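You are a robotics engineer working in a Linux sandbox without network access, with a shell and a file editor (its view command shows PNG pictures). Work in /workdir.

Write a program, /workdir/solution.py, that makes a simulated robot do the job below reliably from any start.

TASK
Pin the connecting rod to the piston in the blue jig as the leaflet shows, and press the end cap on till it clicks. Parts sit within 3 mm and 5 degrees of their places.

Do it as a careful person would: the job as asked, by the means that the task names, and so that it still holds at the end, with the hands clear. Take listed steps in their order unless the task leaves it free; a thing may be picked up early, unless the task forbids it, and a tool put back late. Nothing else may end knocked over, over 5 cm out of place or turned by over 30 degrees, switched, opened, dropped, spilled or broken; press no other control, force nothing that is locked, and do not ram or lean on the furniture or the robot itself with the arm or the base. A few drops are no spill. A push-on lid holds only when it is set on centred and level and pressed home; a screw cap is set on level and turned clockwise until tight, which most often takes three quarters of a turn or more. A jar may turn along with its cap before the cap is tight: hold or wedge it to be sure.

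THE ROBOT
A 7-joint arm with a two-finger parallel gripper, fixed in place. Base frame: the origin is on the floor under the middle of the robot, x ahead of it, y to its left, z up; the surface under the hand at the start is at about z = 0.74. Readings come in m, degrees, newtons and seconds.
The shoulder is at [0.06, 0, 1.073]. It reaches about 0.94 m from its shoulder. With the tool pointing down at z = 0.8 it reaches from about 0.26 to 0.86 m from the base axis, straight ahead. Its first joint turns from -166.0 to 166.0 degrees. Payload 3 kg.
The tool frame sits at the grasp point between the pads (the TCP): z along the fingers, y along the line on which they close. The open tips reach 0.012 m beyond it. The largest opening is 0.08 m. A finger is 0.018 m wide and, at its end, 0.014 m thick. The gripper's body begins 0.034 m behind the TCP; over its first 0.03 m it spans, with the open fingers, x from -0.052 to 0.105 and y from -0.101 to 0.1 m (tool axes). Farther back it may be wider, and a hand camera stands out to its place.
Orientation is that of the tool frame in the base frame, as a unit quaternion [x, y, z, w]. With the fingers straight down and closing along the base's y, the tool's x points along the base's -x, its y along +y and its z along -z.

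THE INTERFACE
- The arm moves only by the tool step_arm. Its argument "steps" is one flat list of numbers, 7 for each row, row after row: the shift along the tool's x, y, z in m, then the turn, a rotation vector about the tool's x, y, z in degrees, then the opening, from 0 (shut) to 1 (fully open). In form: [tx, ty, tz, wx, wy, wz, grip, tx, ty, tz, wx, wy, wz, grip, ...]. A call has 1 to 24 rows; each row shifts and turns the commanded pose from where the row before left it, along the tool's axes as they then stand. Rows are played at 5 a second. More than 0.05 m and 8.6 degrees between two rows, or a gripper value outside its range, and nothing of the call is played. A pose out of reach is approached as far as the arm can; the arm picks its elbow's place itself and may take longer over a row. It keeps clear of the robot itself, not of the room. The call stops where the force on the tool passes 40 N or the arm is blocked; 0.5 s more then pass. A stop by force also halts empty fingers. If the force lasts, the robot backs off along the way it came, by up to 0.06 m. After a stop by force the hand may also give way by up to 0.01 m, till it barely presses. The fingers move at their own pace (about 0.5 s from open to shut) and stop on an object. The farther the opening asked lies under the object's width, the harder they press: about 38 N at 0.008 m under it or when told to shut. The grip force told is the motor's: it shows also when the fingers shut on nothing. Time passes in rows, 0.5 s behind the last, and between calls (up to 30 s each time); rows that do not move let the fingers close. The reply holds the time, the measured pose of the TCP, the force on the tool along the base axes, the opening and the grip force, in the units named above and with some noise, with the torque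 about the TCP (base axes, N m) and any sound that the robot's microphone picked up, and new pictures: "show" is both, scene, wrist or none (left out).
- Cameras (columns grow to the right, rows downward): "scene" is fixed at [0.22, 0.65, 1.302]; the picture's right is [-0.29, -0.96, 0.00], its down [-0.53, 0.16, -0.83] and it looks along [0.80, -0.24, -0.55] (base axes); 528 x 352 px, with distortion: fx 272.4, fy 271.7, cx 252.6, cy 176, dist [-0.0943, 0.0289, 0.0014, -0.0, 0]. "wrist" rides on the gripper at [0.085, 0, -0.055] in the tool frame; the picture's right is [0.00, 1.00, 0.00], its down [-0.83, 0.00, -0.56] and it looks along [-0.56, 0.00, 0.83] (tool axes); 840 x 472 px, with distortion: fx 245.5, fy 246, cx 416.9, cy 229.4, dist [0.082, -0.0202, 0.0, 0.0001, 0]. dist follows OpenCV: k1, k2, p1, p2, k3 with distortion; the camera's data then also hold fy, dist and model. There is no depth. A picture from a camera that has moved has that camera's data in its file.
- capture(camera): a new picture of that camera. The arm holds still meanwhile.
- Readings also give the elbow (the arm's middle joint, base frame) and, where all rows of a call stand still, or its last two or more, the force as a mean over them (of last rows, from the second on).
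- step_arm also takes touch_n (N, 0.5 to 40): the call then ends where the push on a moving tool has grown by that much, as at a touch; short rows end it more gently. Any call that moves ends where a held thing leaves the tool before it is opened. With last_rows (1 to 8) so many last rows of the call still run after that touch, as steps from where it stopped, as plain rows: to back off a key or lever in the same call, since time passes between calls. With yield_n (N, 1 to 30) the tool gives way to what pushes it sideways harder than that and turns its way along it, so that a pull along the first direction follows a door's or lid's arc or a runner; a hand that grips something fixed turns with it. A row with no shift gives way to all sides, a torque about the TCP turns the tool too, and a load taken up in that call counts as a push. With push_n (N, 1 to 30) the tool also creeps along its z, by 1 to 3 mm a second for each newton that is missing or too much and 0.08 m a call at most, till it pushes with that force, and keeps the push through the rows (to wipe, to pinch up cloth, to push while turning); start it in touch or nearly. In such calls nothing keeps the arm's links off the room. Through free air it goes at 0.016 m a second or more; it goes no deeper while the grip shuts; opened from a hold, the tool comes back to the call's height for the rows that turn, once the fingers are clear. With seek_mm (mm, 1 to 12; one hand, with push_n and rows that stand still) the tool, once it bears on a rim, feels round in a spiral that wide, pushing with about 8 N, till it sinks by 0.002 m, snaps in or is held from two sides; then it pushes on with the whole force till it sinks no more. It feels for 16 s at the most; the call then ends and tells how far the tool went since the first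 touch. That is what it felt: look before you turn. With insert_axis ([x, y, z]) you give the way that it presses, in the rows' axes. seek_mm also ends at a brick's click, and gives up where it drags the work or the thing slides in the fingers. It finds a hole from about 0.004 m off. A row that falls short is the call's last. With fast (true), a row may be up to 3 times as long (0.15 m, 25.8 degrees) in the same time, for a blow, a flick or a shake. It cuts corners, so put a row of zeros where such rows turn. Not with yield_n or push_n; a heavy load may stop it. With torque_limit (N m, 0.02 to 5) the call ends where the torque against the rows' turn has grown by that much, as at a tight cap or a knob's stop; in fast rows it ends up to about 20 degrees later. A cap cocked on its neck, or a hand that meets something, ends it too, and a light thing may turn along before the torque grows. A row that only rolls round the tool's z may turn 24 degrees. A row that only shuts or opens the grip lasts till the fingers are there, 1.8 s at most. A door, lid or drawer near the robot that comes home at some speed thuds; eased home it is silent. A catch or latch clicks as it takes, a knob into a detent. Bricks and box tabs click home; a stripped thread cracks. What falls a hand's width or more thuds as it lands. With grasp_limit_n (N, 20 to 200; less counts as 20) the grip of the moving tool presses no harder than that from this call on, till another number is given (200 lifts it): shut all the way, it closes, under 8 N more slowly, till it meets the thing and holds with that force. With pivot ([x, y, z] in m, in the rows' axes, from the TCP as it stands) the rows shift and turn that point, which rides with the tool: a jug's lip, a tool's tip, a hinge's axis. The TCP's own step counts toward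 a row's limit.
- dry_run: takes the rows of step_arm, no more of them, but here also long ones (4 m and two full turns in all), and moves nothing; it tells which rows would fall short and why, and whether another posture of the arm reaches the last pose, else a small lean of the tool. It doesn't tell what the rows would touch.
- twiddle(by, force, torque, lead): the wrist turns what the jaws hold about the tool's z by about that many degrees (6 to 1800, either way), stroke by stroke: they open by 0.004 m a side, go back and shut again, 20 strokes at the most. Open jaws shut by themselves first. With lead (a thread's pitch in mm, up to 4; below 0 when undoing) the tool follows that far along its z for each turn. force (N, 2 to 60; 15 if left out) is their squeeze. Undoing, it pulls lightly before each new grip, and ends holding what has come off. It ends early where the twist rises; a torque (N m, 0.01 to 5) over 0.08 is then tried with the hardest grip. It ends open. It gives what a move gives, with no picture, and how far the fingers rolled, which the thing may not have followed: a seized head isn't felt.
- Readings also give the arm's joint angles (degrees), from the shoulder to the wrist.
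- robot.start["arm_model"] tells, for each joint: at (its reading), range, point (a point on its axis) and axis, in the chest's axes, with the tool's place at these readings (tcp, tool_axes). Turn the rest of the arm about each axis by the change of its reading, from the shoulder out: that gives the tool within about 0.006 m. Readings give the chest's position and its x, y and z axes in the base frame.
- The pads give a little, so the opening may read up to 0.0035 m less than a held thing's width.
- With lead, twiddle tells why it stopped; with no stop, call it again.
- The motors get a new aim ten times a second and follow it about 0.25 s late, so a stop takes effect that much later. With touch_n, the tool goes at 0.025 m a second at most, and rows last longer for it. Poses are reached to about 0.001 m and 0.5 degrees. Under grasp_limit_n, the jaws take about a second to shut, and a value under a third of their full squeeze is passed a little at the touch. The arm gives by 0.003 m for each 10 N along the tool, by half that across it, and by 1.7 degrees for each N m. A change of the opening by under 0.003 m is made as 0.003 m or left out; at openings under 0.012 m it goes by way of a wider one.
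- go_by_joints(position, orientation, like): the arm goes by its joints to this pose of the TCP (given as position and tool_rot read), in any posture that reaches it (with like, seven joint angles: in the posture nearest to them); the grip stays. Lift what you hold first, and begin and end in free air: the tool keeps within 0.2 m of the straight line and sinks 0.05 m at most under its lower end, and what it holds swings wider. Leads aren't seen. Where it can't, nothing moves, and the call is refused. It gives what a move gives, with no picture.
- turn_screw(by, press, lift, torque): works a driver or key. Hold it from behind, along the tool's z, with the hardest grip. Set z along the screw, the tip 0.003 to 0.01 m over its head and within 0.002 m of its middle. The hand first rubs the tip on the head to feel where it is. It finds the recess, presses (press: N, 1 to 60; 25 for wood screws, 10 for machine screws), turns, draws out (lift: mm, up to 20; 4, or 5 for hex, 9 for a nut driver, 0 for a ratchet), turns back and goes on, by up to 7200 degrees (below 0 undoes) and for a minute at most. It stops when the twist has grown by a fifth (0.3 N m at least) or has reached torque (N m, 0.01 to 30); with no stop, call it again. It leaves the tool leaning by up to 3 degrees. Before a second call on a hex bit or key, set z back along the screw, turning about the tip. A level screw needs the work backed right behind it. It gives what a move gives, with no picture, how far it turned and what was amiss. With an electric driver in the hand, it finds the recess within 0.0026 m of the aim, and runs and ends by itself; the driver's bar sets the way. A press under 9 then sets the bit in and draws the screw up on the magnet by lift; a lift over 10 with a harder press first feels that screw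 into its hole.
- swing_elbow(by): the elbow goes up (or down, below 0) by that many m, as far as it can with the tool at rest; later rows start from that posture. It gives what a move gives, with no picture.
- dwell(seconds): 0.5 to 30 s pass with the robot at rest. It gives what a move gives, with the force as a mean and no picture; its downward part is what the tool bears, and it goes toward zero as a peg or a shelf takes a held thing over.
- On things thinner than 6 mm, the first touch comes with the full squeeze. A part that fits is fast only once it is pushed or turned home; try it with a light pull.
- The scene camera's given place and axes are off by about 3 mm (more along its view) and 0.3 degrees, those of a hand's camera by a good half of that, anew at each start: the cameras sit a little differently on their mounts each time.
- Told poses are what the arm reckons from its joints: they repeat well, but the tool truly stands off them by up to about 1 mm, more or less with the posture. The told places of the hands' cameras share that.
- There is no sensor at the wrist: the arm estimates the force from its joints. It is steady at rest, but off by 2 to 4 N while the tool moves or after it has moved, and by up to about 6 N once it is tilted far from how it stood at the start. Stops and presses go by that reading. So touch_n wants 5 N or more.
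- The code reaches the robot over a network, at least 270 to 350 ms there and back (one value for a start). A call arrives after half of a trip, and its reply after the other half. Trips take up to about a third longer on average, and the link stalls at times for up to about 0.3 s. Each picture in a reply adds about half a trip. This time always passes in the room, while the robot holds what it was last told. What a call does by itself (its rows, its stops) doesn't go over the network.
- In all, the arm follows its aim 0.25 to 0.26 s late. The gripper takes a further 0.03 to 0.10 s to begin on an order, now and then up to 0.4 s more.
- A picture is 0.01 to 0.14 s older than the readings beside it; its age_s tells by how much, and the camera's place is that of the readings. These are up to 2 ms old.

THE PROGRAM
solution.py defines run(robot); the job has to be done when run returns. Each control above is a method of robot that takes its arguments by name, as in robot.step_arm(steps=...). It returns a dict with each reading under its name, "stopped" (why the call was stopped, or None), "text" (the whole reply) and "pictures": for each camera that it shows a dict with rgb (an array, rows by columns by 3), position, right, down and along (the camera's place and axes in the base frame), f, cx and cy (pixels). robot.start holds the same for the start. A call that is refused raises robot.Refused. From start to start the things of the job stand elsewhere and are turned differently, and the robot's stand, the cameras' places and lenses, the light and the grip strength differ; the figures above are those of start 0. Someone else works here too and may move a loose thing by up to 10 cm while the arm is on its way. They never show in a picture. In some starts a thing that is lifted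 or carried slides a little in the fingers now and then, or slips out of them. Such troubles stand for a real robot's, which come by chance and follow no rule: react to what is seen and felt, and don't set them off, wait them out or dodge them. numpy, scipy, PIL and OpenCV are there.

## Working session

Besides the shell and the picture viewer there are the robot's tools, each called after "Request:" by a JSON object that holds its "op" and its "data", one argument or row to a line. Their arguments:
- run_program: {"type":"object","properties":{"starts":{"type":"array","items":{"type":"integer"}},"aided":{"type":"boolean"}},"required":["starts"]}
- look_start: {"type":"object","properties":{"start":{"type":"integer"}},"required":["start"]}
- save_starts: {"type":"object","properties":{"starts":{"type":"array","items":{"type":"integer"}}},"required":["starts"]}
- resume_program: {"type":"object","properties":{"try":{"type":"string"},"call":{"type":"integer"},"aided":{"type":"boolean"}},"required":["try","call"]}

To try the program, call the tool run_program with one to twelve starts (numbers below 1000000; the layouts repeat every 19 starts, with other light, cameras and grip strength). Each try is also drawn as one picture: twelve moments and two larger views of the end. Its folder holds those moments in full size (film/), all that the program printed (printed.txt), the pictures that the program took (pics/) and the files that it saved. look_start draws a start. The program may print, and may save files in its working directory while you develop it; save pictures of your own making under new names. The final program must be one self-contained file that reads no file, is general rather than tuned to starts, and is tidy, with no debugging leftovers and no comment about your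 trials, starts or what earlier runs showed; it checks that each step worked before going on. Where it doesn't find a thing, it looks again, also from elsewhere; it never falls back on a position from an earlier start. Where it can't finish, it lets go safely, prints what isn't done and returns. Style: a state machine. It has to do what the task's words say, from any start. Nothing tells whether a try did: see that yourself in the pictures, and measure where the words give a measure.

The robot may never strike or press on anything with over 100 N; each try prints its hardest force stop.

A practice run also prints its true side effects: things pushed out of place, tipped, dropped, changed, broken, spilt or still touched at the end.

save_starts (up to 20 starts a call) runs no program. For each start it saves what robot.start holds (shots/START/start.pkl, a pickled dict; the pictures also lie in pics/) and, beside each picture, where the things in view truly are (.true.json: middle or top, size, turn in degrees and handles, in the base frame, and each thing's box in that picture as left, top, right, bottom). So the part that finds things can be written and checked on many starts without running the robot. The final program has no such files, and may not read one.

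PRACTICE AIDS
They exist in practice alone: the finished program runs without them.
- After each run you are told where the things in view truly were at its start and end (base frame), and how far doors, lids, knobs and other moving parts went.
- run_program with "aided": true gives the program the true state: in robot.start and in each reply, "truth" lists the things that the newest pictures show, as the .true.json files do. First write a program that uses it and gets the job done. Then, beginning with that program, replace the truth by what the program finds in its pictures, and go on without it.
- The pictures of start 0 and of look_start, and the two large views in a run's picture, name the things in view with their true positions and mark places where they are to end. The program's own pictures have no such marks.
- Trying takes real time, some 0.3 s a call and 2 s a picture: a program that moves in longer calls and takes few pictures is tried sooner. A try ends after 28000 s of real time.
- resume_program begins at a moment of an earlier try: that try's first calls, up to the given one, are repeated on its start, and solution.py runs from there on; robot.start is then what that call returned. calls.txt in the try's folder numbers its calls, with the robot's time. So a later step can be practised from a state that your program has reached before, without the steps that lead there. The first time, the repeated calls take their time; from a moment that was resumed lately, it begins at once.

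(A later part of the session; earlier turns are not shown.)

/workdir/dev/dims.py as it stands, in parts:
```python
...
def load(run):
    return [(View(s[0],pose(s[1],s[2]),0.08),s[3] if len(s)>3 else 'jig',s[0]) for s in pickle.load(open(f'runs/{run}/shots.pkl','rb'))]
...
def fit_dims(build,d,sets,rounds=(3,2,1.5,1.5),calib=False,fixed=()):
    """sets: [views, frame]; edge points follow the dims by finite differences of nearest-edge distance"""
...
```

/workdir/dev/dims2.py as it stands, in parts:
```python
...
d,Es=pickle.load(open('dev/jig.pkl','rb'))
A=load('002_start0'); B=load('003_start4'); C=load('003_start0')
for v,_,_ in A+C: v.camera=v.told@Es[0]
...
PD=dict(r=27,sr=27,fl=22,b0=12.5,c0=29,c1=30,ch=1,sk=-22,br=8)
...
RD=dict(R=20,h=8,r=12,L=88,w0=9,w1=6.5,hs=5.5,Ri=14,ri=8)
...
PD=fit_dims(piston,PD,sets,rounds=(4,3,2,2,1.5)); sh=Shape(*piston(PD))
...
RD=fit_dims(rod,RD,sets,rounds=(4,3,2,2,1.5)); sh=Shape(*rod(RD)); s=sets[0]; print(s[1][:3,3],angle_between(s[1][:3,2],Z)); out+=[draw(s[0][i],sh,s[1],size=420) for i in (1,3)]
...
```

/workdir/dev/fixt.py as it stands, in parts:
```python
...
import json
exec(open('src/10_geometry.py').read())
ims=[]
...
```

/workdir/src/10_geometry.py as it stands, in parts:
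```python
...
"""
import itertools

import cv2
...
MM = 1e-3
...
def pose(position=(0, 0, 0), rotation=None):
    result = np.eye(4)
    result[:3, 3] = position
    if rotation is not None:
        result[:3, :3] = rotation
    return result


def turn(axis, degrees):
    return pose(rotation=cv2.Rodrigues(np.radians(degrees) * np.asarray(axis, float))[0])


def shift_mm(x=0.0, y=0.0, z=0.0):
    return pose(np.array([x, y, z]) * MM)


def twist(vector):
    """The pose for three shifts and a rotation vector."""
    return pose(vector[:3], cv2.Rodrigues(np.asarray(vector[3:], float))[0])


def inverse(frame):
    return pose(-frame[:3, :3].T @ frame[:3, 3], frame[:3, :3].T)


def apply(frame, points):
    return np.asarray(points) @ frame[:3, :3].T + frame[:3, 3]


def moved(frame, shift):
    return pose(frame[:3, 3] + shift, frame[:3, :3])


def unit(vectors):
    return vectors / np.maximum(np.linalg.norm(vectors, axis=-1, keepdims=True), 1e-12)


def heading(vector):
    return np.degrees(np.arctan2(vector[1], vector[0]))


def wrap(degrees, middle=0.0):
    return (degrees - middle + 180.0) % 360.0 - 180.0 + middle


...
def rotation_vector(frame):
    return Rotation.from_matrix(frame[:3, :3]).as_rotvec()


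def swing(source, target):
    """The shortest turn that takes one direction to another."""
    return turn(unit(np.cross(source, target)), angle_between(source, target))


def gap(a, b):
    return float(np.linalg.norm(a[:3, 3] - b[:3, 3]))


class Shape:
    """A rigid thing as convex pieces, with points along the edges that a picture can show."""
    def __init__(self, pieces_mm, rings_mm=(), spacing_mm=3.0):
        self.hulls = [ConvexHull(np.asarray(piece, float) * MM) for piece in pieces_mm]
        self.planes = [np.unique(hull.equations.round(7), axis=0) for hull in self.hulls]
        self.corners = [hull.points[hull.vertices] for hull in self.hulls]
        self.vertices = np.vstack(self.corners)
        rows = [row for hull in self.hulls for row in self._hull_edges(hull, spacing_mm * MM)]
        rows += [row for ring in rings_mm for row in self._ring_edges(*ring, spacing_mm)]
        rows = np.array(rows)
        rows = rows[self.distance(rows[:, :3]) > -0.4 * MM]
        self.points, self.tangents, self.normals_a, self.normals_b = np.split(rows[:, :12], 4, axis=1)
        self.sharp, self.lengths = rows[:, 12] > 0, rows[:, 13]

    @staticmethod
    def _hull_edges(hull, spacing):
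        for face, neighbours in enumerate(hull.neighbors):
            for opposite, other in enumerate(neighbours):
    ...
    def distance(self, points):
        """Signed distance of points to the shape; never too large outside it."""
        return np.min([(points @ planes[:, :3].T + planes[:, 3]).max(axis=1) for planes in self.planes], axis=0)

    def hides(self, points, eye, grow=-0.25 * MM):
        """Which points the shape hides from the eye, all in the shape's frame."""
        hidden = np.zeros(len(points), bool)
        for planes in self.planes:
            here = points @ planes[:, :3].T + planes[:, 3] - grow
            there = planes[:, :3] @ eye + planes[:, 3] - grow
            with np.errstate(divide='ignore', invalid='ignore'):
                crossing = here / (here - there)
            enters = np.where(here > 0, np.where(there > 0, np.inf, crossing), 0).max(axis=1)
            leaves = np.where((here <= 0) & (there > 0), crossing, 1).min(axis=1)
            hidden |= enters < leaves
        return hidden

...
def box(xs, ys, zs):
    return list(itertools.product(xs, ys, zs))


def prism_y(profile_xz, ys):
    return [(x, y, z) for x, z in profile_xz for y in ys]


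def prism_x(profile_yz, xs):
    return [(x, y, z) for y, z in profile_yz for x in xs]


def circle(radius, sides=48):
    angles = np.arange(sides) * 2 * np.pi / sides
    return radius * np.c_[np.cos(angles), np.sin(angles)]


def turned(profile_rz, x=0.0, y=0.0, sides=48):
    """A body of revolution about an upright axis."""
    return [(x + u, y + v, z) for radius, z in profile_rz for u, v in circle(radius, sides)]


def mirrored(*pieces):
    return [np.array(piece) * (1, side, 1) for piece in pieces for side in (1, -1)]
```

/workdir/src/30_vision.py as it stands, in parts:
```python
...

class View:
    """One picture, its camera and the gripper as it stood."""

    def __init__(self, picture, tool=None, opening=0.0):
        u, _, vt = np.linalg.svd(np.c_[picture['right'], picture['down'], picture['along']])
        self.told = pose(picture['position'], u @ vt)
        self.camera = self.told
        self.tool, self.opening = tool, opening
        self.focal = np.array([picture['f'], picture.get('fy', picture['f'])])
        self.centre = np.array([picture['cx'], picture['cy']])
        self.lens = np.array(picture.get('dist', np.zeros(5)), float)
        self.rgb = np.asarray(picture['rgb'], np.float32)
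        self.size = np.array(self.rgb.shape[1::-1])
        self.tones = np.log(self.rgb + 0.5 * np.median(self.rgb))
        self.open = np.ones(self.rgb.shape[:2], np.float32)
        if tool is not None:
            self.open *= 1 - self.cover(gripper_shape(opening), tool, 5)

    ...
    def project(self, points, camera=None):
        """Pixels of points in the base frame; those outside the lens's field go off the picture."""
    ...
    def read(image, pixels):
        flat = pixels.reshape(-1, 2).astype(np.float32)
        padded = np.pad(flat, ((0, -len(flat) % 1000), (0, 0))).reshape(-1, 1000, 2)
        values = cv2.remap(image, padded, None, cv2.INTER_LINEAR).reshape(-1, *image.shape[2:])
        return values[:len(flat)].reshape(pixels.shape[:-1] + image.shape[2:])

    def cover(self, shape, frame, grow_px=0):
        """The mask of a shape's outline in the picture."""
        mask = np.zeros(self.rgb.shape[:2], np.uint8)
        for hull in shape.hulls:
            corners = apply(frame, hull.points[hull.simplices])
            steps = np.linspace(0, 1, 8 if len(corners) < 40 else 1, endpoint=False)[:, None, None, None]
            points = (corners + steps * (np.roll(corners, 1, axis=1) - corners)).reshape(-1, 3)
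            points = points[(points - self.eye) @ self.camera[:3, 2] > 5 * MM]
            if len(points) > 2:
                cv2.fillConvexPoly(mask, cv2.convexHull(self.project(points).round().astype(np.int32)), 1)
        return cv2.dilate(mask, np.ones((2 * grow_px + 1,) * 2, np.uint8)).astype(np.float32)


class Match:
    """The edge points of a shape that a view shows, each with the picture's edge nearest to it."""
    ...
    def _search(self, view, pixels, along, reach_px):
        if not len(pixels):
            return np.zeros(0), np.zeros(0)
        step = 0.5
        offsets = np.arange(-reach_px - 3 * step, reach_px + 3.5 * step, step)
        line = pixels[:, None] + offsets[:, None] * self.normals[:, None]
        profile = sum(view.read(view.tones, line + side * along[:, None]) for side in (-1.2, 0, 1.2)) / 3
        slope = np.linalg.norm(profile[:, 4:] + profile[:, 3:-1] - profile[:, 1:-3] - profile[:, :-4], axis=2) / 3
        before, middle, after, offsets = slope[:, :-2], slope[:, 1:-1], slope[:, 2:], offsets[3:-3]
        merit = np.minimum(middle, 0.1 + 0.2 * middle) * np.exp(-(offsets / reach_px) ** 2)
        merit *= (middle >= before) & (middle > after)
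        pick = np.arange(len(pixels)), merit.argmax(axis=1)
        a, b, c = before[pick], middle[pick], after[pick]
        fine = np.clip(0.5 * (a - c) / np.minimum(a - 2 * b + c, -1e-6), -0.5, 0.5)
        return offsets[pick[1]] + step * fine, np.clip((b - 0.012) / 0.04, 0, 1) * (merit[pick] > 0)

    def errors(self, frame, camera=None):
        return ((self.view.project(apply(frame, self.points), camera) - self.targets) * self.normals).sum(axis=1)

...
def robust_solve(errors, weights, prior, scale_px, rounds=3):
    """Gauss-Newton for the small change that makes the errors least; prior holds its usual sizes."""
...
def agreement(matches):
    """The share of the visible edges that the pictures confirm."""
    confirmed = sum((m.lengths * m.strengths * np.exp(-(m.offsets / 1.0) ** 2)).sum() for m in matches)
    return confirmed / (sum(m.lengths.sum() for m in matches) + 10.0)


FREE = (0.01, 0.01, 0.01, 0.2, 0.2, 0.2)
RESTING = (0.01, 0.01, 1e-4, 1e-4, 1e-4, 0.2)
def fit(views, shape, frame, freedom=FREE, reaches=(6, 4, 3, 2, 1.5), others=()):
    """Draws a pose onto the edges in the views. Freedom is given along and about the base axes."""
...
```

View /workdir/pics/a.png

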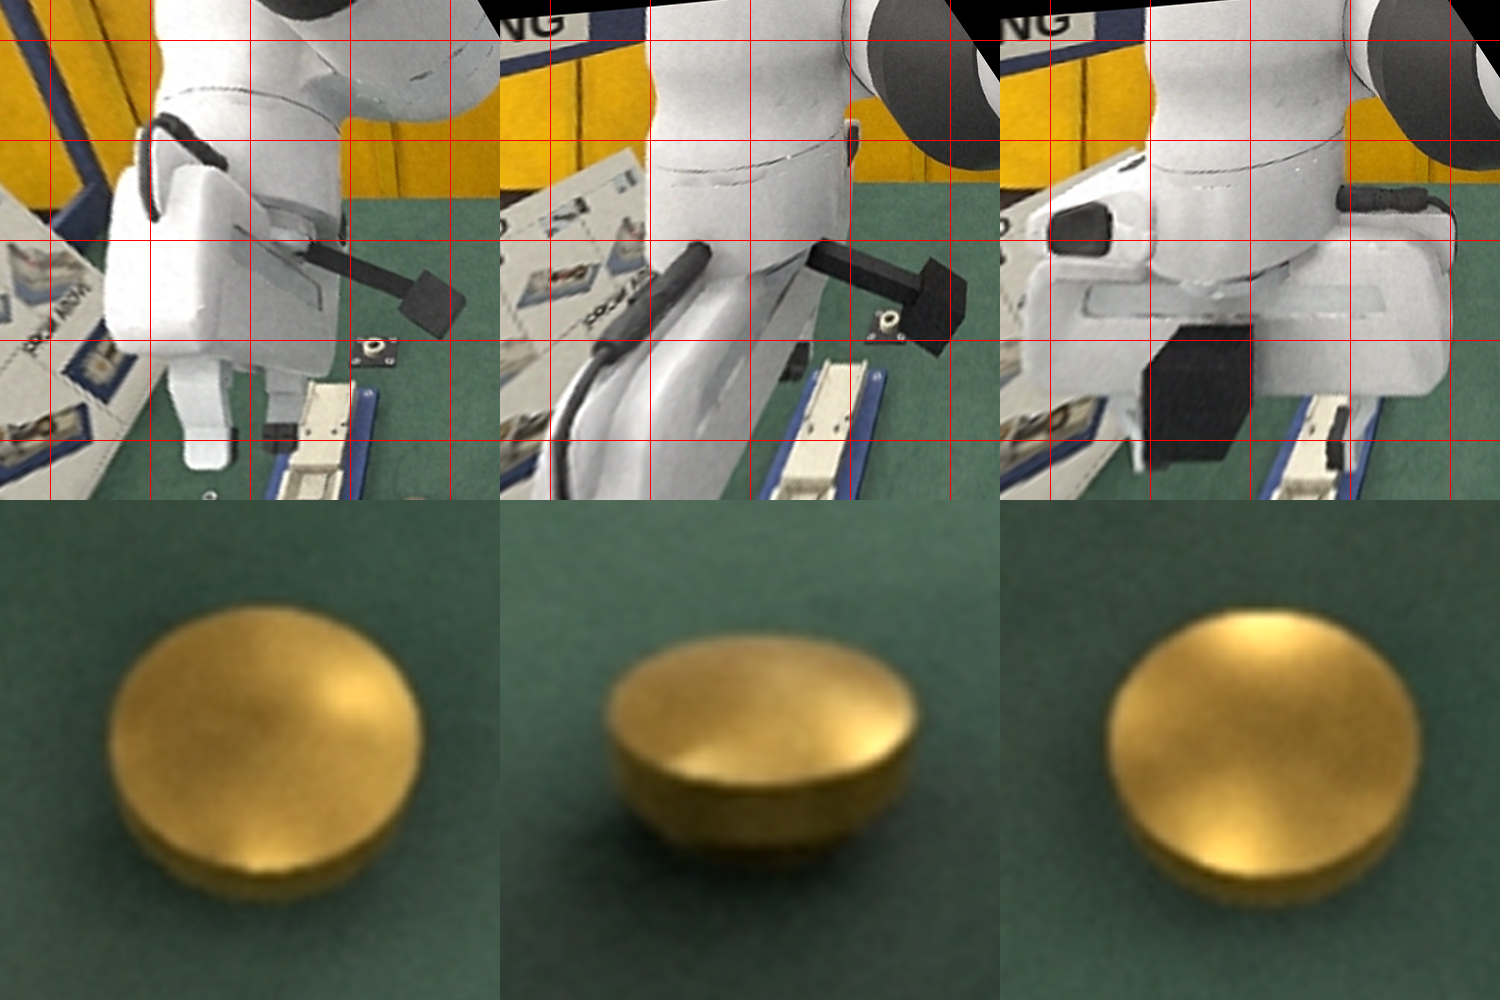

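View /workdir/pics/b.png

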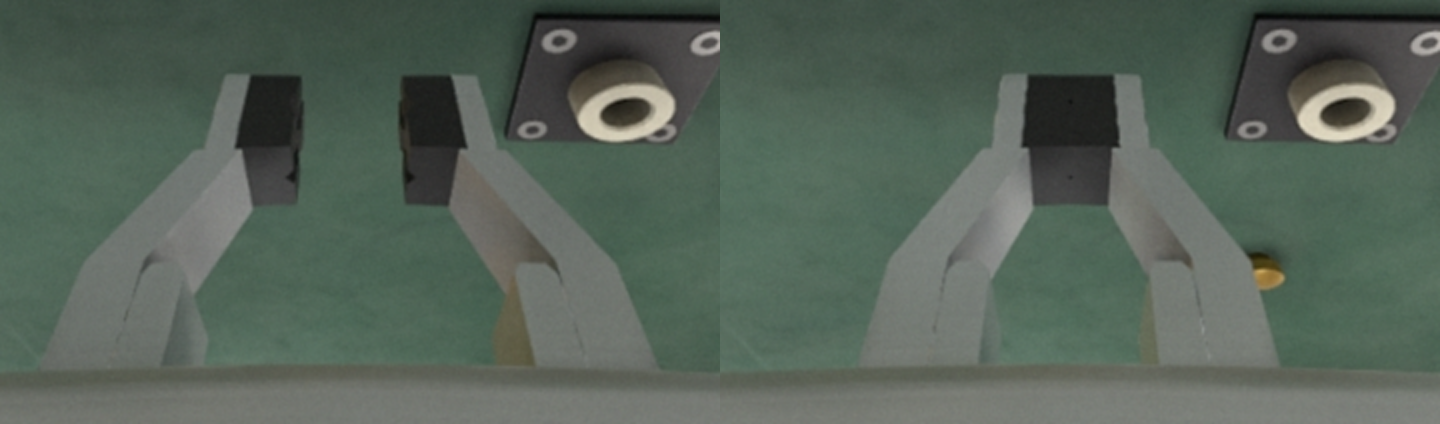

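```bash
cd /workdir; python3 - <<'EOF'
s=open('src/30_vision.py').read()
s=s.replace("self.tones = np.log(self.rgb + 0.5 * np.median(self.rgb))","self.tones = ((self.rgb + 0.3 * np.median(self.rgb)) / 255) ** GAMMA")
s=s.replace("        before, middle, after, offsets = slope","        slope /= GAMMA * np.linalg.norm(profile, axis=2).mean(axis=1, keepdims=True) / np.sqrt(3) + 1e-6\n        before, middle, after, offsets = slope")
s=s.replace("class View:","GAMMA = 1.0\n\n\nclass View:")
open('src/30_vision.py','w').write(s)
EOF
cat > dev/dims3.py <<'EOF'
exec(open('dev/dims2.py').read().split("out=[]")[0])
GAMMA=float(sys.argv[1])
A=load('002_start0'); B=load('003_start4'); C=load('003_start0'); D=load('005_start4')
for v,_,_ in A+C: v.camera=v.told@Es[0]
for v,_,_ in B+D: v.camera=v.told@Es[1]
import io,contextlib
def quiet(*a,**k):
    f=io.StringIO()
    with contextlib.redirect_stdout(f): r=fit_dims(*a,**k)
    print(*f.getvalue().replace('np.float64','').replace("'",'').split('\n')[-3:-1]); return r
va=[v for v,t,_ in A[5:]]; vb=[v for v,t,_ in B if t=='jig']
sets=[[va,pose((0.63636,0.18292,0.7372))@turn(Z,90)],[vb,pose((0.5844,0.03272,0.73894))@turn(Z,90)]]
quiet(jig,d,sets,calib=True,rounds=(3,2,1.5,1.5))
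vp=[v for v,t,_ in B if t=='piston'][:7]+[[v for v,t,_ in B if t=='piston'][-1]]; vq=[v for v,t,_ in C]
PD.update(fl=21,b0=14,br=7.5)
sets=[[vp,pose((0.4333,0.19546,0.7641))@turn(Z,-119.4)@turn(Y,-10)],[vq,pose((0.78328,0.00979,0.76225))@turn(Z,64.5)@turn(Y,-10)@turn(X,180)]]
quiet(piston,PD,sets,rounds=(3,2,2,1.5),fixed=['ch','c0'])
vr=[v for v,t,_ in B if t=='rod'][:5]
quiet(rod,RD,[[vr,pose((0.475,0.1081,0.7469))@turn(Z,172)]],rounds=(4,3,2,2,1.5))
def cap(d):
    g=type('D',(),d)
    return [turned([(g.r,g.z0),(g.r,g.z1)],sides=32),turned([(g.s,0),(g.s,g.z0)],sides=32)],[]
vc=[v for v,t,_ in D if t=='cap']
CD=dict(r=9.5,z0=4.5,z1=9,s=7); f,q=fit(vc,Shape(*cap(CD)),pose((0.6727,-0.165,0.739)),freedom=(.01,.01,.01,1e-4,1e-4,1e-4),reaches=(8,6,4,3,2)); sets=[[vc,f]]
CD=quiet(cap,CD,sets,rounds=(3,2,2,1.5)); print(sets[0][1][:3,3])
EOF
for g in 0.3 1 2.2; do echo $g; python3 dev/dims3.py $g; done
```

```text
0.3
agree [(0.82), (0.82)] {px: 117.07, py: 49.59, pz: 13.25, s0: -102.76, s1: 26.14, sc: 27.89, s2: 23.1, sz: 32.96, sy: 27.15, w0: 27.45, pad1: 61.11, pady: 13.01, padz: 20.24, t0: 78.98, t1: 90.69, tz: 38.43, t2: 83.51, tc: 32.41, ty: 18.1, r0: 20.43, rz: 38.08, r1: 22.38, rx: -32.34, wy0: 13.8, wy1: 31.18, wz: 27.62, wy2: 24.96, wc: 16.29, w1: 77.67, dr: 3.01, dz: 38.76, dx: -22.61, dy: 14.89, cx: 106.59, cy: 39.01, cz: 0.72, cr: 5.03}
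agree [(0.71), (0.62)] {r: 27.09, sr: 27.16, fl: 21.2, b0: 13.24, c0: 29.0, c1: 29.81, ch: 1.0, sk: -22.34, br: 7.24}
agree [(0.8)] {R: 19.74, h: 8.12, r: 11.24, L: 88.04, w0: 8.91, w1: 5.64, hs: 4.91, Ri: 14.27, ri: 7.1}
agree [(0.77)] {r: 9.64, z0: 4.75, z1: 8.89, s: 7.62}
[ 0.67320861 -0.16522392  0.73919434]
1
agree [(0.83), (0.83)] {px: 117.08, py: 49.55, pz: 13.49, s0: -102.72, s1: 26.12, sc: 28.19, s2: 23.1, sz: 33.22, sy: 27.09, w0: 27.48, pad1: 61.04, pady: 12.96, padz: 20.51, t0: 79.04, t1: 90.66, tz: 38.7, t2: 83.54, tc: 32.67, ty: 18.08, r0: 20.43, rz: 38.36, r1: 22.4, rx: -32.36, wy0: 13.86, wy1: 31.12, wz: 27.9, wy2: 24.97, wc: 16.59, w1: 77.63, dr: 3.02, dz: 39.07, dx: -22.61, dy: 14.89, cx: 106.59, cy: 39.01, cz: 0.77, cr: 4.99}
agree [(0.71), (0.61)] {r: 27.07, sr: 27.13, fl: 21.18, b0: 13.26, c0: 29.0, c1: 29.8, ch: 1.0, sk: -22.28, br: 7.24}
agree [(0.76)] {R: 19.7, h: 8.15, r: 11.31, L: 87.94, w0: 8.85, w1: 5.6, hs: 4.96, Ri: 14.3, ri: 7.18}
agree [(0.76)] {r: 9.61, z0: 4.9, z1: 9.06, s: 7.52}
[ 0.67318359 -0.16525931  0.73900149]
2.2
agree [(0.83), (0.83)] {px: 117.03, py: 49.47, pz: 13.91, s0: -102.64, s1: 26.09, sc: 28.67, s2: 23.11, sz: 33.66, sy: 27.01, w0: 27.52, pad1: 60.95, pady: 12.84, padz: 20.97, t0: 79.13, t1: 90.63, tz: 39.14, t2: 83.6, tc: 33.11, ty: 18.05, r0: 20.43, rz: 38.82, r1: 22.43, rx: -32.36, wy0: 14.0, wy1: 31.04, wz: 28.36, wy2: 25.0, wc: 17.12, w1: 77.6, dr: 3.04, dz: 39.58, dx: -22.59, dy: 14.89, cx: 106.6, cy: 39.0, cz: 0.82, cr: 4.93}
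agree [(0.71), (0.61)] {r: 27.06, sr: 27.1, fl: 21.17, b0: 13.31, c0: 29.0, c1: 29.74, ch: 1.0, sk: -22.19, br: 7.28}
agree [(0.75)] {R: 19.63, h: 8.31, r: 11.19, L: 88.0, w0: 8.75, w1: 5.53, hs: 5.12, Ri: 14.34, ri: 7.22}
agree [(0.74)] {r: 9.53, z0: 5.09, z1: 9.29, s: 7.34}
[ 0.67316564 -0.16530213  0.73872286]
```

```bash
cd /workdir; python3 - <<'EOF'
s=open('src/30_vision.py').read()
s=s.replace("GAMMA = 1.0","GAMMA = 2.2")
open('src/30_vision.py','w').write(s)
s=open('src/10_geometry.py').read()
s=s.replace("import itertools\n","import functools\nimport itertools\n")
s=s.replace("""        self.sharp, self.lengths = rows[:, 12] > 0, rows[:, 13]
""","""        self.sharp, self.lengths = rows[:, 12] > 0, rows[:, 13]
        self.low, self.high = self.vertices.min(axis=0), self.vertices.max(axis=0)
        probes = np.vstack([self.vertices, self.points])
        self.probes = probes[np.unique((probes / (2.5 * MM)).round(), axis=0, return_index=True)[1]]
""")
s=s.replace("""    def hides(self""","""    def nearest(self, points, far=0.03):
        points = points[np.all((points > self.low - far) & (points < self.high + far), axis=1)]
        return min(far, self.distance(points).min()) if len(points) else far

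    def hides(self""")
open('src/10_geometry.py','w').write(s)
EOF
cat > src/20_models.py <<'EOF'
# ---------------------------------------------------------------- the things, in mm

def cradle(x):
    """The cream blocks that take a piston whose bore stands at x."""
    pieces = [box((-21, 12.4), (-13, 13), (12, 19)),
              prism_y([(30.6, 12), (42.1, 12), (42.1, 37.2), (35.1, 37.2), (30.6, 31.2)], (-18, 18))]
    pieces += mirrored(prism_x([(14, 12), (31, 12), (31, 26.5), (25, 26.5), (14, 15.2)], (-21, 29.1)))
    return [np.add(piece, (x, 0, 0)) for piece in pieces]


def screws(x, y, z, radius=5):
    return [((sx * x, sy * y, z), radius, Z) for sx in (1, -1) for sy in (1, -1)]


def piston_shape():
    """Origin where bore and axis cross, x to the crown, z to the side without the circlip."""
    crown = np.array(turned([(27, 13.6), (27, 29), (26.2, 30)]))[:, [2, 0, 1]]
    angles = np.linspace(-1, 1, 17) * np.arcsin(21.1 / 27)
    skirt = prism_x([(side * 27 * np.cos(a), 27 * np.sin(a)) for a in angles for side in (1, -1)], (-22, 14.1))
    return Shape([crown, skirt], [((0, 0, side * 21.1), 7.3, side * Z) for side in (1, -1)])


def rod_shape():
    """Origin in the big end, x to the small end."""
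    shank = box((16,), (-8.8, 8.8), (-5, 5)) + box((80,), (-5.6, 5.6), (-5, 5))
    eyes = [((x, 0, side * 8), radius, side * Z) for x, radius in ((0, 14.3), (88, 7.2)) for side in (1, -1)]
    return Shape([turned([(19.8, -8), (19.8, 8)]), turned([(11.3, -8), (11.3, 8)], 88, sides=32), shank], eyes)


@functools.lru_cache(None)
def finger_pieces(opening_mm):
    half = opening_mm / 2
    pad = box((-9, 9), (half, half + 14), (-7, 12))
    stem = box((-9, 9), (half + 6, half + 16), (-7,)) + box((-10.5, 10.5), (half + 14, half + 27), (-36, -27))
    return mirrored(pad, stem, box((-12, 12), (half + 6, half + 27), (-36, -24)))


@functools.lru_cache(None)
def gripper_outline(opening_mm):
    """What the hand camera sees of the gripper, in the tool frame."""
    return Shape(finger_pieces(opening_mm) + [box((-52, 24), (-130, 130), (-70, -34))], spacing_mm=10)


@functools.lru_cache(None)
def gripper_shape(opening_mm):
    """Fingers, body, camera, camera stalk and wrist, in the tool frame."""
    return Shape(finger_pieces(opening_mm) + [
        box((-52, 33), (-102, 102), (-135, -34)),
        prism_y([(73, -63), (96, -47), (110, -69), (87, -86)], (-23, 23)),
        prism_y([(30, -84), (30, -102), (85, -64), (90, -82)], (-8, 8)),
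        turned([(60, -290), (60, -135)], sides=12)], spacing_mm=8)


JIG = Shape([box((-117, 117), (-49.6, 49.6), (0, 12)),
             prism_y([(-102.7, 12), (26.1, 12), (26.1, 26.8), (23.1, 31.8), (-102.7, 31.8)], (-27, 27))]
            + mirrored(prism_x([(20.4, 31.8), (27, 31.8), (27, 36.9), (22.4, 36.9)], (-102.7, -32.4)),
                       turned([(3, 31.8), (3, 37.7)], -22.6, 14.9, 24))
            + cradle(48.5), screws(106.6, 39, 12.8))
NEST = Shape([box((-50, 50), (-50, 50), (0, 12))] + cradle(-10), screws(40, 39.5, 12.8))
SOCKET = Shape([box((-29.5, 29.5), (-29.5, 29.5), (0, 4)), turned([(14, 4), (14, 16)], sides=24)],
               screws(22, 22, 4.8))
LEAFLET = Shape([prism_y([(0, 0), (134, 264), (140, 264), (190, 0)], (-211, 211))], spacing_mm=10)
PISTON = piston_shape()
ROD = rod_shape()
PIN = Shape([turned([(6, -17.75), (7, -16.75), (7, 16.75), (6, 17.75)], sides=32)],
            [((0, 0, side * 17.75), 3.7, side * Z) for side in (1, -1)], spacing_mm=2)
CAP = Shape([turned([(9.5, 0), (9.5, 4.2)], sides=32), turned([(7.2, -5), (7.2, 0)], sides=32)], spacing_mm=2)
SHAPES = {'jig': JIG, 'nest': NEST, 'socket': SOCKET, 'leaflet': LEAFLET,
          'piston': PISTON, 'rod': ROD, 'pin': PIN, 'cap': CAP}


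EOF
python3 - <<'EOF'
s=open('/workdir/src/30_vision.py').read()
s=s.replace("self.cover(gripper_shape(opening), tool, 5)","self.cover(gripper_outline(round(opening / MM)), tool, 5)")
s=s.replace('''    def cover(self''','''    @functools.cached_property
    def colours(self):
        """Per pixel: how far it is bench green, jig blue, brass, brown, and how bright it is."""
        red, green, blue = np.log(cv2.GaussianBlur(self.rgb, (0, 0), 0.7) + 6).transpose(2, 0, 1)
        return np.dstack([ramp(np.minimum(green - red - 0.12, 2 * (green - blue)), 0.0, 0.14),
                          ramp(np.minimum(blue - green, blue - red), 0.15, 0.35),
                          ramp(np.minimum(red - blue - 0.4, 3 * (red - green)), 0.0, 0.25),
                          ramp(red - green, 0.0, 0.1),
                          ramp(green - np.median(green), 0.0, 0.4)]).astype(np.float32)

    def cover(self''')
s=s.replace('''class View:''','''def ramp(values, low, high):
    return np.clip((values - low) / (high - low), 0, 1)


class View:''')
s+='''def calibrate(views, jig):
    """The jig's pose and the error of the hand camera's mounting, from views all round the jig."""
    mount = np.eye(4)
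    for reach in (8, 5, 3, 2, 1.5, 1.5):
        matches = [Match(view, JIG, jig, reach) for view in views]
        change = robust_solve(
            lambda v: np.concatenate([m.errors(jig @ twist(v[:6]), m.view.camera @ twist(v[6:])) for m in matches]),
            np.concatenate([m.weights for m in matches]), FREE + (2 * MM,) * 3 + (0.004,) * 3, reach / 2)
        jig, mount = jig @ twist(change[:6]), mount @ twist(change[6:])
        for view in views:
            view.camera = view.told @ mount
    return jig, mount, agreement(matches)


'''
open('/workdir/src/30_vision.py','w').write(s)
EOF
cat > src/35_find.py <<'EOF'
# ---------------------------------------------------------------- finding things

GREEN, BLUE, BRASS, BROWN, BRIGHT = range(5)


def grid(frame, half_x, half_y, cell):
    xs, ys = np.meshgrid(np.arange(-half_x, half_x, cell), np.arange(-half_y, half_y, cell))
    return apply(frame, np.dstack([xs, ys, np.zeros_like(xs)]))


def jig_candidates(views, bench_z):
    """Poses of blue plates with a pale middle that lie on green, the likeliest first."""
    cell = 5 * MM
    points = grid(pose((0, 0, bench_z + 12 * MM)), 1.05, 1.05, cell)
    maps = []
    for view in views:
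        pixels = view.project(points)
        colours = view.read(view.colours, pixels) * view.read(view.open, pixels)[..., None]
        pale = colours[..., BRIGHT] * (1 - colours[..., GREEN]) * (1 - colours[..., BLUE])
        maps.append([np.ascontiguousarray(m) for m in (colours[..., BLUE], colours[..., GREEN], pale)])
    scores, yaws = [], range(0, 180, 6)
    for yaw in yaws:
        u, v, _ = np.abs(grid(turn(Z, -yaw), 32.5 * cell, 32.5 * cell, cell) / MM).transpose(2, 0, 1)
        plate, middle, round_it = (u < 117) & (v < 50), (u < 95) & (v < 25), (u < 145) & (v < 80)
        kernels = [np.float32(k / k.sum()) for k in (plate & ~middle, round_it & ~plate, middle)]
        scores.append(sum(np.prod([cv2.filter2D(m, -1, k) for m, k in zip(trio, kernels)], axis=0) for trio in maps))
    scores = np.array(scores)
    return [pose(points[at] - 12 * MM * Z) @ turn(Z, yaws[scores[:, at[0], at[1]].argmax()])
            for at in peaks(scores.max(axis=0), 0.08, 20, 3)]


def peaks(scores, least, apart, count):
    scores, found = scores.astype(np.float32), []
    while len(found) < count and scores.max() > least:
        row, column = np.unravel_index(scores.argmax(), scores.shape)
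        found.append((row, column))
        cv2.circle(scores, (int(column), int(row)), apart, 0.0, -1)
    return found


def fit_jig(views, rough):
    starts = [rough @ shift_mm(x, y) @ turn(Z, yaw) for yaw in (0, 180) for x in (-8, 8) for y in (-6, 6)]
    return max((fit(views, JIG, start, RESTING, (14, 10, 7, 5, 3, 2)) for start in starts), key=lambda f: f[1])


def find_leaflet(views, facing):
    """The leaflet stands behind the jig: pale inside its lower edge, with bench green round it."""
    ys, slope = np.linspace(-195, 195, 14), np.array([134, 0, 264]) / 296
    inside = [d * slope + (0, y, 0) for y in ys for d in (5, 20)]
    inside += [d * slope + (0, y, 0) for y in (-205, 205, -190, 190) for d in (15, 40, 65, 90)]
    outside = [(-d, y, 0) for y in ys for d in (8, 25)]
    outside += [(-10, y, 0) for y in (-230, 230)] + [d * slope + (0, y, 0) for y in (-222, 222) for d in (5, 20, 35)]
    points = np.array(inside + outside) * MM
    wanted = np.r_[np.zeros(len(inside)), np.ones(len(outside))]

    def best(frames):
        placed = np.array([apply(frame, points) for frame in frames])
        score = 0
        for view in views:
            pixels = view.project(placed)
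            right = 1 - 2 * np.abs(view.read(view.colours, pixels)[..., GREEN] - wanted)
            score = score + np.c_[(right * view.read(view.open, pixels)).sum(1), view.read(view.open, pixels).sum(1)]
        merit = score[:, 0] / (score[:, 1] + 40)
        return frames[merit.argmax()], merit.max()

    frame, _ = best([facing @ shift_mm(x, y) @ turn(Z, yaw)
                     for x in range(80, 400, 12) for y in range(-400, 400, 20) for yaw in range(-24, 25, 4)])
    return best([frame @ shift_mm(x, y) @ turn(Z, yaw)
                 for x in range(-16, 17, 2) for y in range(-30, 31, 3) for yaw in range(-4, 5)])


EOF
cat > src/40_motion.py <<'EOF'
# ---------------------------------------------------------------- moving

FULL_OPENING = 0.08
DOWN = np.diag([-1.0, 1.0, -1.0, 1.0])
CAMERA_IN_TOOL = np.array([0.085, 0.0, -0.055])


class Trouble(Exception):
    """A step did not go as planned."""


def tool_pose(position, yaw, lean=0.0, side=0.0):
    """Fingers down, the camera looking toward yaw; a lean swings the fingers that way."""
    return pose(position) @ turn(Z, yaw) @ turn(Y, -lean) @ turn(X, side) @ DOWN


def camera_pose(eye, yaw, lean=0.0):
    return tool_pose(eye, yaw, lean) @ pose(-CAMERA_IN_TOOL)


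def tool_yaw(tool):
    return heading(-(swing(tool[:3, 2], -Z) @ tool)[:3, 0])


class Arm:
    """The robot, driven by poses. It keeps track of the commanded pose, from which rows count."""

    def __init__(self, robot):
        self.robot, self.reading = robot, robot.start
        self.aim, self.opening = self.tool, min(self.width, FULL_OPENING)
        self.shoulder = np.add(robot.start['chest position'], robot.start['arm_model']['point'][1])
        self.mount = np.eye(4)
        self.heard = ''

    @property
    def tool(self):
        return pose(self.reading['position'], Rotation.from_quat(self.reading['tool_rot']).as_matrix())

    @property
    def width(self):
        return self.reading['grip_width']

    @property
    def force(self):
        return np.array(self.reading.get('mean force') or self.reading['ft_force'])

    def wrist_turn(self, tool):
        """Degrees by which the last joint stands off the middle of its range, roughly."""
        return wrap(tool_yaw(tool) - heading(tool[:3, 3] - self.shoulder) - 45)

    def stretch(self, tool):
        """How far the wrist is from the shoulder, as a share of the arm's full reach."""
        flange = tool[:3, 3] - 0.207 * tool[:3, 2] - self.shoulder
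        along = flange @ tool[:3, 2]
        return np.hypot(along, np.linalg.norm(flange - along * tool[:3, 2]) - 0.088) / 0.719

    def can_reach(self, tool):
        return 0.36 < self.stretch(tool) < 0.985 and abs(self.wrist_turn(tool)) < 168

    def between(self, start, end, step=0.04, step_degrees=7.5):
        """Poses along a straight line, turning the way that the last joint has room for."""
        leans = [rotation_vector(swing(-Z, tool[:3, 2])) for tool in (start, end)]
        yaws = [self.wrist_turn(tool) + heading(tool[:3, 3] - self.shoulder) + 45 for tool in (start, end)]
        if gap(start, end) < 0.1 and abs(wrap(yaws[1] - yaws[0])) < 12:
            yaws[1] = wrap(yaws[1], yaws[0])
        degrees = abs(yaws[1] - yaws[0]) + np.degrees(np.linalg.norm(leans[1] - leans[0]))
        count = int(np.ceil(max(gap(start, end) / step, degrees / step_degrees, 0.5)))
        return [twist(np.r_[start[:3, 3] + t * (end - start)[:3, 3], leans[0] + t * (leans[1] - leans[0])])
                @ turn(Z, yaws[0] + t * (yaws[1] - yaws[0])) @ DOWN for t in np.arange(1, count + 1) / count]

    def rows(self, poses):
        changes = [inverse(a) @ b for a, b in zip([self.aim] + poses, poses)]
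        return [float(number) for change in changes
                for number in (*change[:3, 3], *np.degrees(rotation_vector(change)), self.opening / FULL_OPENING)]

    def play(self, poses, **options):
        """Runs through the poses; tells whether the robot got to the end without a stop."""
        for first in range(0, len(poses), 24):
            chunk, start = poses[first:first + 24], self.aim
            self.reading = self.robot.step_arm(steps=self.rows(chunk), **options)
            self.heard += self.reading['text']
            self.aim = chunk[-1]
            if self.reading['stopped']:
                line = unit((chunk[-1] - start)[:3, 3])
                self.aim = moved(self.aim, line * (line @ (self.tool - self.aim)[:3, 3]))
                if 'touch_n' not in options or gap(self.aim, self.tool) > 3 * MM:
                    self.aim = self.tool
                return False
            if gap(self.aim, self.tool) > 0.02:
                self.aim = self.tool
                return False
        return True

    def follow(self, stations, step=0.04):
        poses = []
        for station in stations:
            poses += self.between(poses[-1] if poses else self.aim, station, step)
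        if not self.play(poses + poses[-1:]):
            raise Trouble(f"a move was cut short ({self.reading['stopped'] or 'out of reach'})")

    def look(self):
        picture = self.robot.capture(camera='wrist')['pictures']['wrist']
        view = View(picture, self.tool, self.width)
        view.camera = view.told @ self.mount
        return view


class Bench:
    """Where everything is known to stand, and what a move would touch."""

    def __init__(self, height):
        self.height = height
        self.places = {}
        self.facing = None

    def others(self, *skip):
        return [(SHAPES[name], place) for name, place in self.places.items() if name not in skip]

    def room(self, shape, frame, skip=()):
        """The least gap between a shape and the things on the bench; the leaflet gets a wider berth."""
        least = 0.03
        for name, place in self.places.items():
            if name not in skip:
                relative, other = inverse(place) @ frame, SHAPES[name]
                apart = min(other.nearest(apply(relative, shape.probes)),
                            shape.nearest(apply(inverse(relative), other.probes)))
                least = min(least, apart - (6 * MM if name == 'leaflet' and apart < 0.03 else 0))
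        return least

    def headroom(self, shape, frame):
        return apply(frame, shape.vertices)[:, 2].min() - self.height

    def hand_room(self, tool, opening, skip=()):
        shape = gripper_shape(round(opening / MM))
        return min(self.room(shape, tool, skip), self.headroom(shape, tool) + 3 * MM)


EOF
cat > dev/gather_job.py <<'EOF'
import pickle
def travel(arm, bench, goal):
    def clear(stations):
        poses=[]
        for s in stations: poses += arm.between(poses[-1] if poses else arm.aim, s, 0.02, 10)
        return all(bench.hand_room(p, arm.opening) > 5*MM and arm.stretch(p)<0.995 for p in poses)
    def at(t,z): return moved(t,(0,0,max(0,bench.height+z-t[2,3])))
    hub=apply(bench.facing,(-0.05,0,0.16))
    for st in ([goal],[at(arm.aim,0.12),at(goal,0.12),goal],[pose(hub,arm.aim[:3,:3]),pose(hub,goal[:3,:3]),goal]):
        if clear(st): return arm.follow(st)
    raise Trouble('no route')
def run(robot):
    arm=Arm(robot); bench=Bench(0.74); log=[]
    def look(tag):
        r=robot.capture(camera='wrist'); pic=r['pictures']['wrist']; v=View(pic,arm.tool,arm.width); v.camera=v.told@arm.mount
        log.append((tag,pic,arm.tool,arm.width)); 
        for t in r['truth']: T[t['name']]=t
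        return v
    T={}
    P=robot.start['pictures']
    rough=jig_candidates([View(P['scene']),View(P['wrist'],arm.tool,arm.width)],0.74)[0]
    def facing(j):
        return pose(j[:3,3])@turn(Z,wrap(2*(heading(j[:3,1])-heading(j[:3,3])))/2+heading(j[:3,3]))
    F=facing(rough); fy=heading(F[:3,0])
    arm.follow([camera_pose(apply(F,(-0.1,0,0.26)),fy,-10)])
    v=look('jig'); jig,q=fit_jig([v],rough); F=bench.facing=facing(jig); fy=heading(F[:3,0]); bench.places['jig']=jig
    views=[v]
    for y in (-0.2,0,0.2):
        arm.follow([camera_pose(apply(F,(-0.2,y,0.28)),fy,-15)]); views.append(look('survey'))
    leaf,ql=find_leaflet(views,F); bench.places['leaflet']=leaf
    for y in (0.22,0,-0.22):
        travel(arm,bench,camera_pose(apply(F,(0.02,y,0.27)),fy,-10)); views.append(look('survey'))
    leaf2,ql2=find_leaflet(views,F); bench.places['leaflet']=leaf2
    cal=[]
    for eye,yaw,lean in (((0,0.09,0.17),-85,0),((-0.14,0,0.15),0,22),((0.0,0,0.19),0,-30),((0,-0.09,0.17),90,0)):
        travel(arm,bench,camera_pose(apply(F,eye),fy+yaw,lean)); cal.append(look('cal'))
    jig,arm.mount,qc=calibrate(cal+views,jig); bench.places['jig']=jig
    print('jig',round(q,2),round(qc,2),jig[:3,3].round(4),np.degrees(rotation_vector(jig)).round(2),'mount',(arm.mount[:3,3]*1e3).round(2))
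    for l,qq in((leaf,ql),(leaf2,ql2)): print('leaf',round(qq,2),apply(l,(0.094,0,0)).round(3),round(heading(l[:3,0])-90,1))
    for n,s in (('piston','piston'),('rod','connecting rod'),('pin','piston pin'),('cap','end cap')):
        if s in T: bench.places[n]=pose(T[s]['centre'])@turn(Z,T[s]['yaw']+180)@shift_mm(-40 if n=='rod' else 0)
    for n,s in (('piston','piston'),('rod','connecting rod'),('pin','piston pin'),('cap','end cap')):
        c=np.array(T[s]['centre']); az=heading(c-arm.shoulder)
        for side in (-1,1):
            opts=[camera_pose(pose(c)[:3,3]+apply(turn(Z,az+dy),(-back,side*0.035,0.125)),az+dy,lean) for back,lean in((0.05,0),(0.08,0),(0.11,10)) for dy in (0,30,-30,60,-60)]
            g=next(o for o in opts if arm.can_reach(o) and bench.hand_room(o,0.08)>8*MM)
            travel(arm,bench,g); look(n)
    pickle.dump((log,T,jig,arm.mount,leaf2),open('data.pkl','wb'))
EOF
cat src/[1-4]*.py dev/gather_job.py > solution.py; time python3 -c "import solution"
```

```text
real	0m0.435s
user	0m0.543s
sys	0m0.032s
```

Request:
{"op": "run_program", "data": {
  "starts": [0,1],
  "aided": true
}}

```text
start 0: the program crashed; ended at 12 s after 8 calls; force stops 0; side effects: none; picture: runs/006_start0/film.png
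truly, at the start (base frame, m): piston middle [0.784, 0.013, 0.765], turned -116.0 degrees; connecting rod middle [0.721, 0.332, 0.748], turned 179.0 degrees; piston pin middle [0.725, 0.266, 0.758], turned -45.0 degrees; end cap middle [0.574, 0.256, 0.745], turned 92.0 degrees
truly, at the end (base frame, m): piston middle [0.784, 0.013, 0.765], turned -116.0 degrees; connecting rod middle [0.721, 0.332, 0.748], turned 179.0 degrees; piston pin middle [0.725, 0.266, 0.758], turned -45.0 degrees; end cap middle [0.574, 0.256, 0.745], turned 92.0 degrees; leaflet middle [0.906, 0.285, 0.873], turned -90.0 degrees
Traceback (most recent call last):
  File "solution.py", line 660, in run
    travel(arm,bench,camera_pose(apply(F,(0.02,y,0.27)),fy,-10)); views.append(look('survey'))
    ~~~~~~^^^^^^^^^^^^^^^^^^^^^^^^^^^^^^^^^^^^^^^^^^^^^^^^^^^^^^
  File "solution.py", line 639, in travel
    raise Trouble('no route')
<run_path>.Trouble: no route

start 1: the program crashed; ended at 14 s after 8 calls; force stops 0; side effects: none; picture: runs/006_start1/film.png
truly, at the start (base frame, m): piston middle [0.036, 0.62, 0.771], turned 81.0 degrees; connecting rod middle [0.201, 0.773, 0.748], turned 60.0 degrees; piston pin middle [0.072, 0.766, 0.758], turned -62.0 degrees; end cap middle [0.136, 0.563, 0.745], turned -89.0 degrees
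truly, at the end (base frame, m): piston middle [0.036, 0.62, 0.771], turned 81.0 degrees; connecting rod middle [0.201, 0.773, 0.748], turned 60.0 degrees; piston pin middle [0.072, 0.766, 0.758], turned -62.0 degrees; end cap middle [0.136, 0.563, 0.745], turned -89.0 degrees
Traceback (most recent call last):
  File "solution.py", line 660, in run
    travel(arm,bench,camera_pose(apply(F,(0.02,y,0.27)),fy,-10)); views.append(look('survey'))
    ~~~~~~^^^^^^^^^^^^^^^^^^^^^^^^^^^^^^^^^^^^^^^^^^^^^^^^^^^^^^
  File "solution.py", line 639, in travel
    raise Trouble('no route')
<run_path>.Trouble: no route
```

```bash
cd /workdir; python3 - <<'EOF'
s=open('dev/gather_job.py').read()
s=s.replace("""        travel(arm,bench,camera_pose(apply(F,(0.02,y,0.27)),fy,-10)); views.append(look('survey'))""","""        opts=[camera_pose(apply(F,(x,y,0.26)),fy,0) for x in (0.02,-0.01,-0.04,-0.07,-0.1,-0.13)]
        print([(round(arm.stretch(o),2),round(bench.hand_room(o,0.08),3)) for o in opts][:2],end=' ')
        travel(arm,bench,next(o for o in opts if arm.stretch(o)<0.96 and bench.hand_room(o,0.08)>0.02)); views.append(look('survey'))""")
s=s.replace("((0.0,0,0.19),0,-30)","((-0.03,0,0.19),0,-25)")
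open('dev/gather_job.py','w').write(s)
EOF
cat src/[1-4]*.py dev/gather_job.py > solution.py
```

```text
(no output)
```

Request:
{"op": "run_program", "data": {
  "starts": [0,1],
  "aided": true
}}

```text
start 0: the program ran to its end; ended at 60 s after 38 calls; force stops 0; side effects: none; picture: runs/007_start0/film.png
truly, at the start (base frame, m): piston middle [0.784, 0.013, 0.765], turned -116.0 degrees; connecting rod middle [0.721, 0.332, 0.748], turned 179.0 degrees; piston pin middle [0.725, 0.266, 0.758], turned -45.0 degrees; end cap middle [0.574, 0.256, 0.745], turned 92.0 degrees
truly, at the end (base frame, m): piston middle [0.784, 0.013, 0.765], turned -116.0 degrees; connecting rod middle [0.721, 0.332, 0.748], turned 179.0 degrees; piston pin middle [0.725, 0.266, 0.758], turned -45.0 degrees; end cap middle [0.574, 0.256, 0.745], turned 92.0 degrees; leaflet middle [0.906, 0.285, 0.873], turned -90.0 degrees
[(np.float64(0.98), 0.03), (np.float64(0.95), 0.03)] [(np.float64(0.86), 0.03), (np.float64(0.82), 0.03)] [(np.float64(0.83), 0.03), (np.float64(0.79), 0.03)] jig 0.71 0.85 [0.6364 0.1826 0.7407] [-0.13 -0.19 90.02] mount [-0.33  1.72 -3.22]
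leaf 0.62 [0.901 0.281 0.74 ] -90.2
leaf 0.76 [0.905 0.281 0.74 ] -90.2

start 1: the program crashed; ended at 32 s after 18 calls; force stops 0; side effects: none; picture: runs/007_start1/film.png
truly, at the start (base frame, m): piston middle [0.036, 0.62, 0.771], turned 81.0 degrees; connecting rod middle [0.201, 0.773, 0.748], turned 60.0 degrees; piston pin middle [0.072, 0.766, 0.758], turned -62.0 degrees; end cap middle [0.136, 0.563, 0.745], turned -89.0 degrees
truly, at the end (base frame, m): piston middle [0.036, 0.62, 0.771], turned 81.0 degrees; connecting rod middle [0.201, 0.773, 0.748], turned 60.0 degrees; piston pin middle [0.072, 0.766, 0.758], turned -62.0 degrees; end cap middle [0.136, 0.563, 0.745], turned -89.0 degrees; leaflet middle [0.07, 0.961, 0.873], turned 0.0 degrees
[(np.float64(1.04), 0.03), (np.float64(1.0), 0.03)] [(np.float64(0.99), 0.03), (np.float64(0.94), 0.03)] [(np.float64(1.01), 0.03), (np.float64(0.97), 0.03)] Traceback (most recent call last):
  File "<frozen runpy>", line 203, in _run_module_as_main
  File "<frozen runpy>", line 88, in _run_code
  File "solution.py", line 666, in run
    travel(arm,bench,camera_pose(apply(F,eye),fy+yaw,lean)); cal.append(look('cal'))
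    ~~~~~~^^^^^^^^^^^^^^^^^^^^^^^^^^^^^^^^^^^^^^^^^^^^^^^^^
  File "solution.py", line 639, in travel
    raise Trouble('no route')
<run_path>.Trouble: no route
```

```bash
cd /workdir; python3 - <<'EOF'
s=open('dev/gather_job.py').read()
s=s.replace("""        print([(round(arm.stretch(o),2),round(bench.hand_room(o,0.08),3)) for o in opts][:2],end=' ')\n""","")
s=s.replace("""        travel(arm,bench,camera_pose(apply(F,eye),fy+yaw,lean)); cal.append(look('cal'))""","""        opts=[camera_pose(apply(F,np.add(eye,(-b,0,0))),fy+yaw,lean*k) for b,k in ((0,1),(0.02,0.8),(0.04,0.6),(0.06,0.4),(0.08,0))]
        travel(arm,bench,next(o for o in opts if arm.stretch(o)<0.96 and bench.hand_room(o,0.08)>0.008)); cal.append(look('cal'))""")
s=s.replace("arm.follow([camera_pose(apply(F,(-0.2,y,0.28)),fy,-15)])","arm.follow([next(o for o in (camera_pose(apply(F,(-0.2,y,0.28)),fy,l) for l in (-15,-8,0)) if arm.stretch(o)<0.97)])")
s=s.replace("arm.follow([camera_pose(apply(F,(-0.1,0,0.26)),fy,-10)])","arm.follow([camera_pose(apply(F,(-0.12,0,0.24)),fy,0)])")
open('dev/gather_job.py','w').write(s)
EOF
cat src/[1-4]*.py dev/gather_job.py > solution.py
```

```text
(no output)
```

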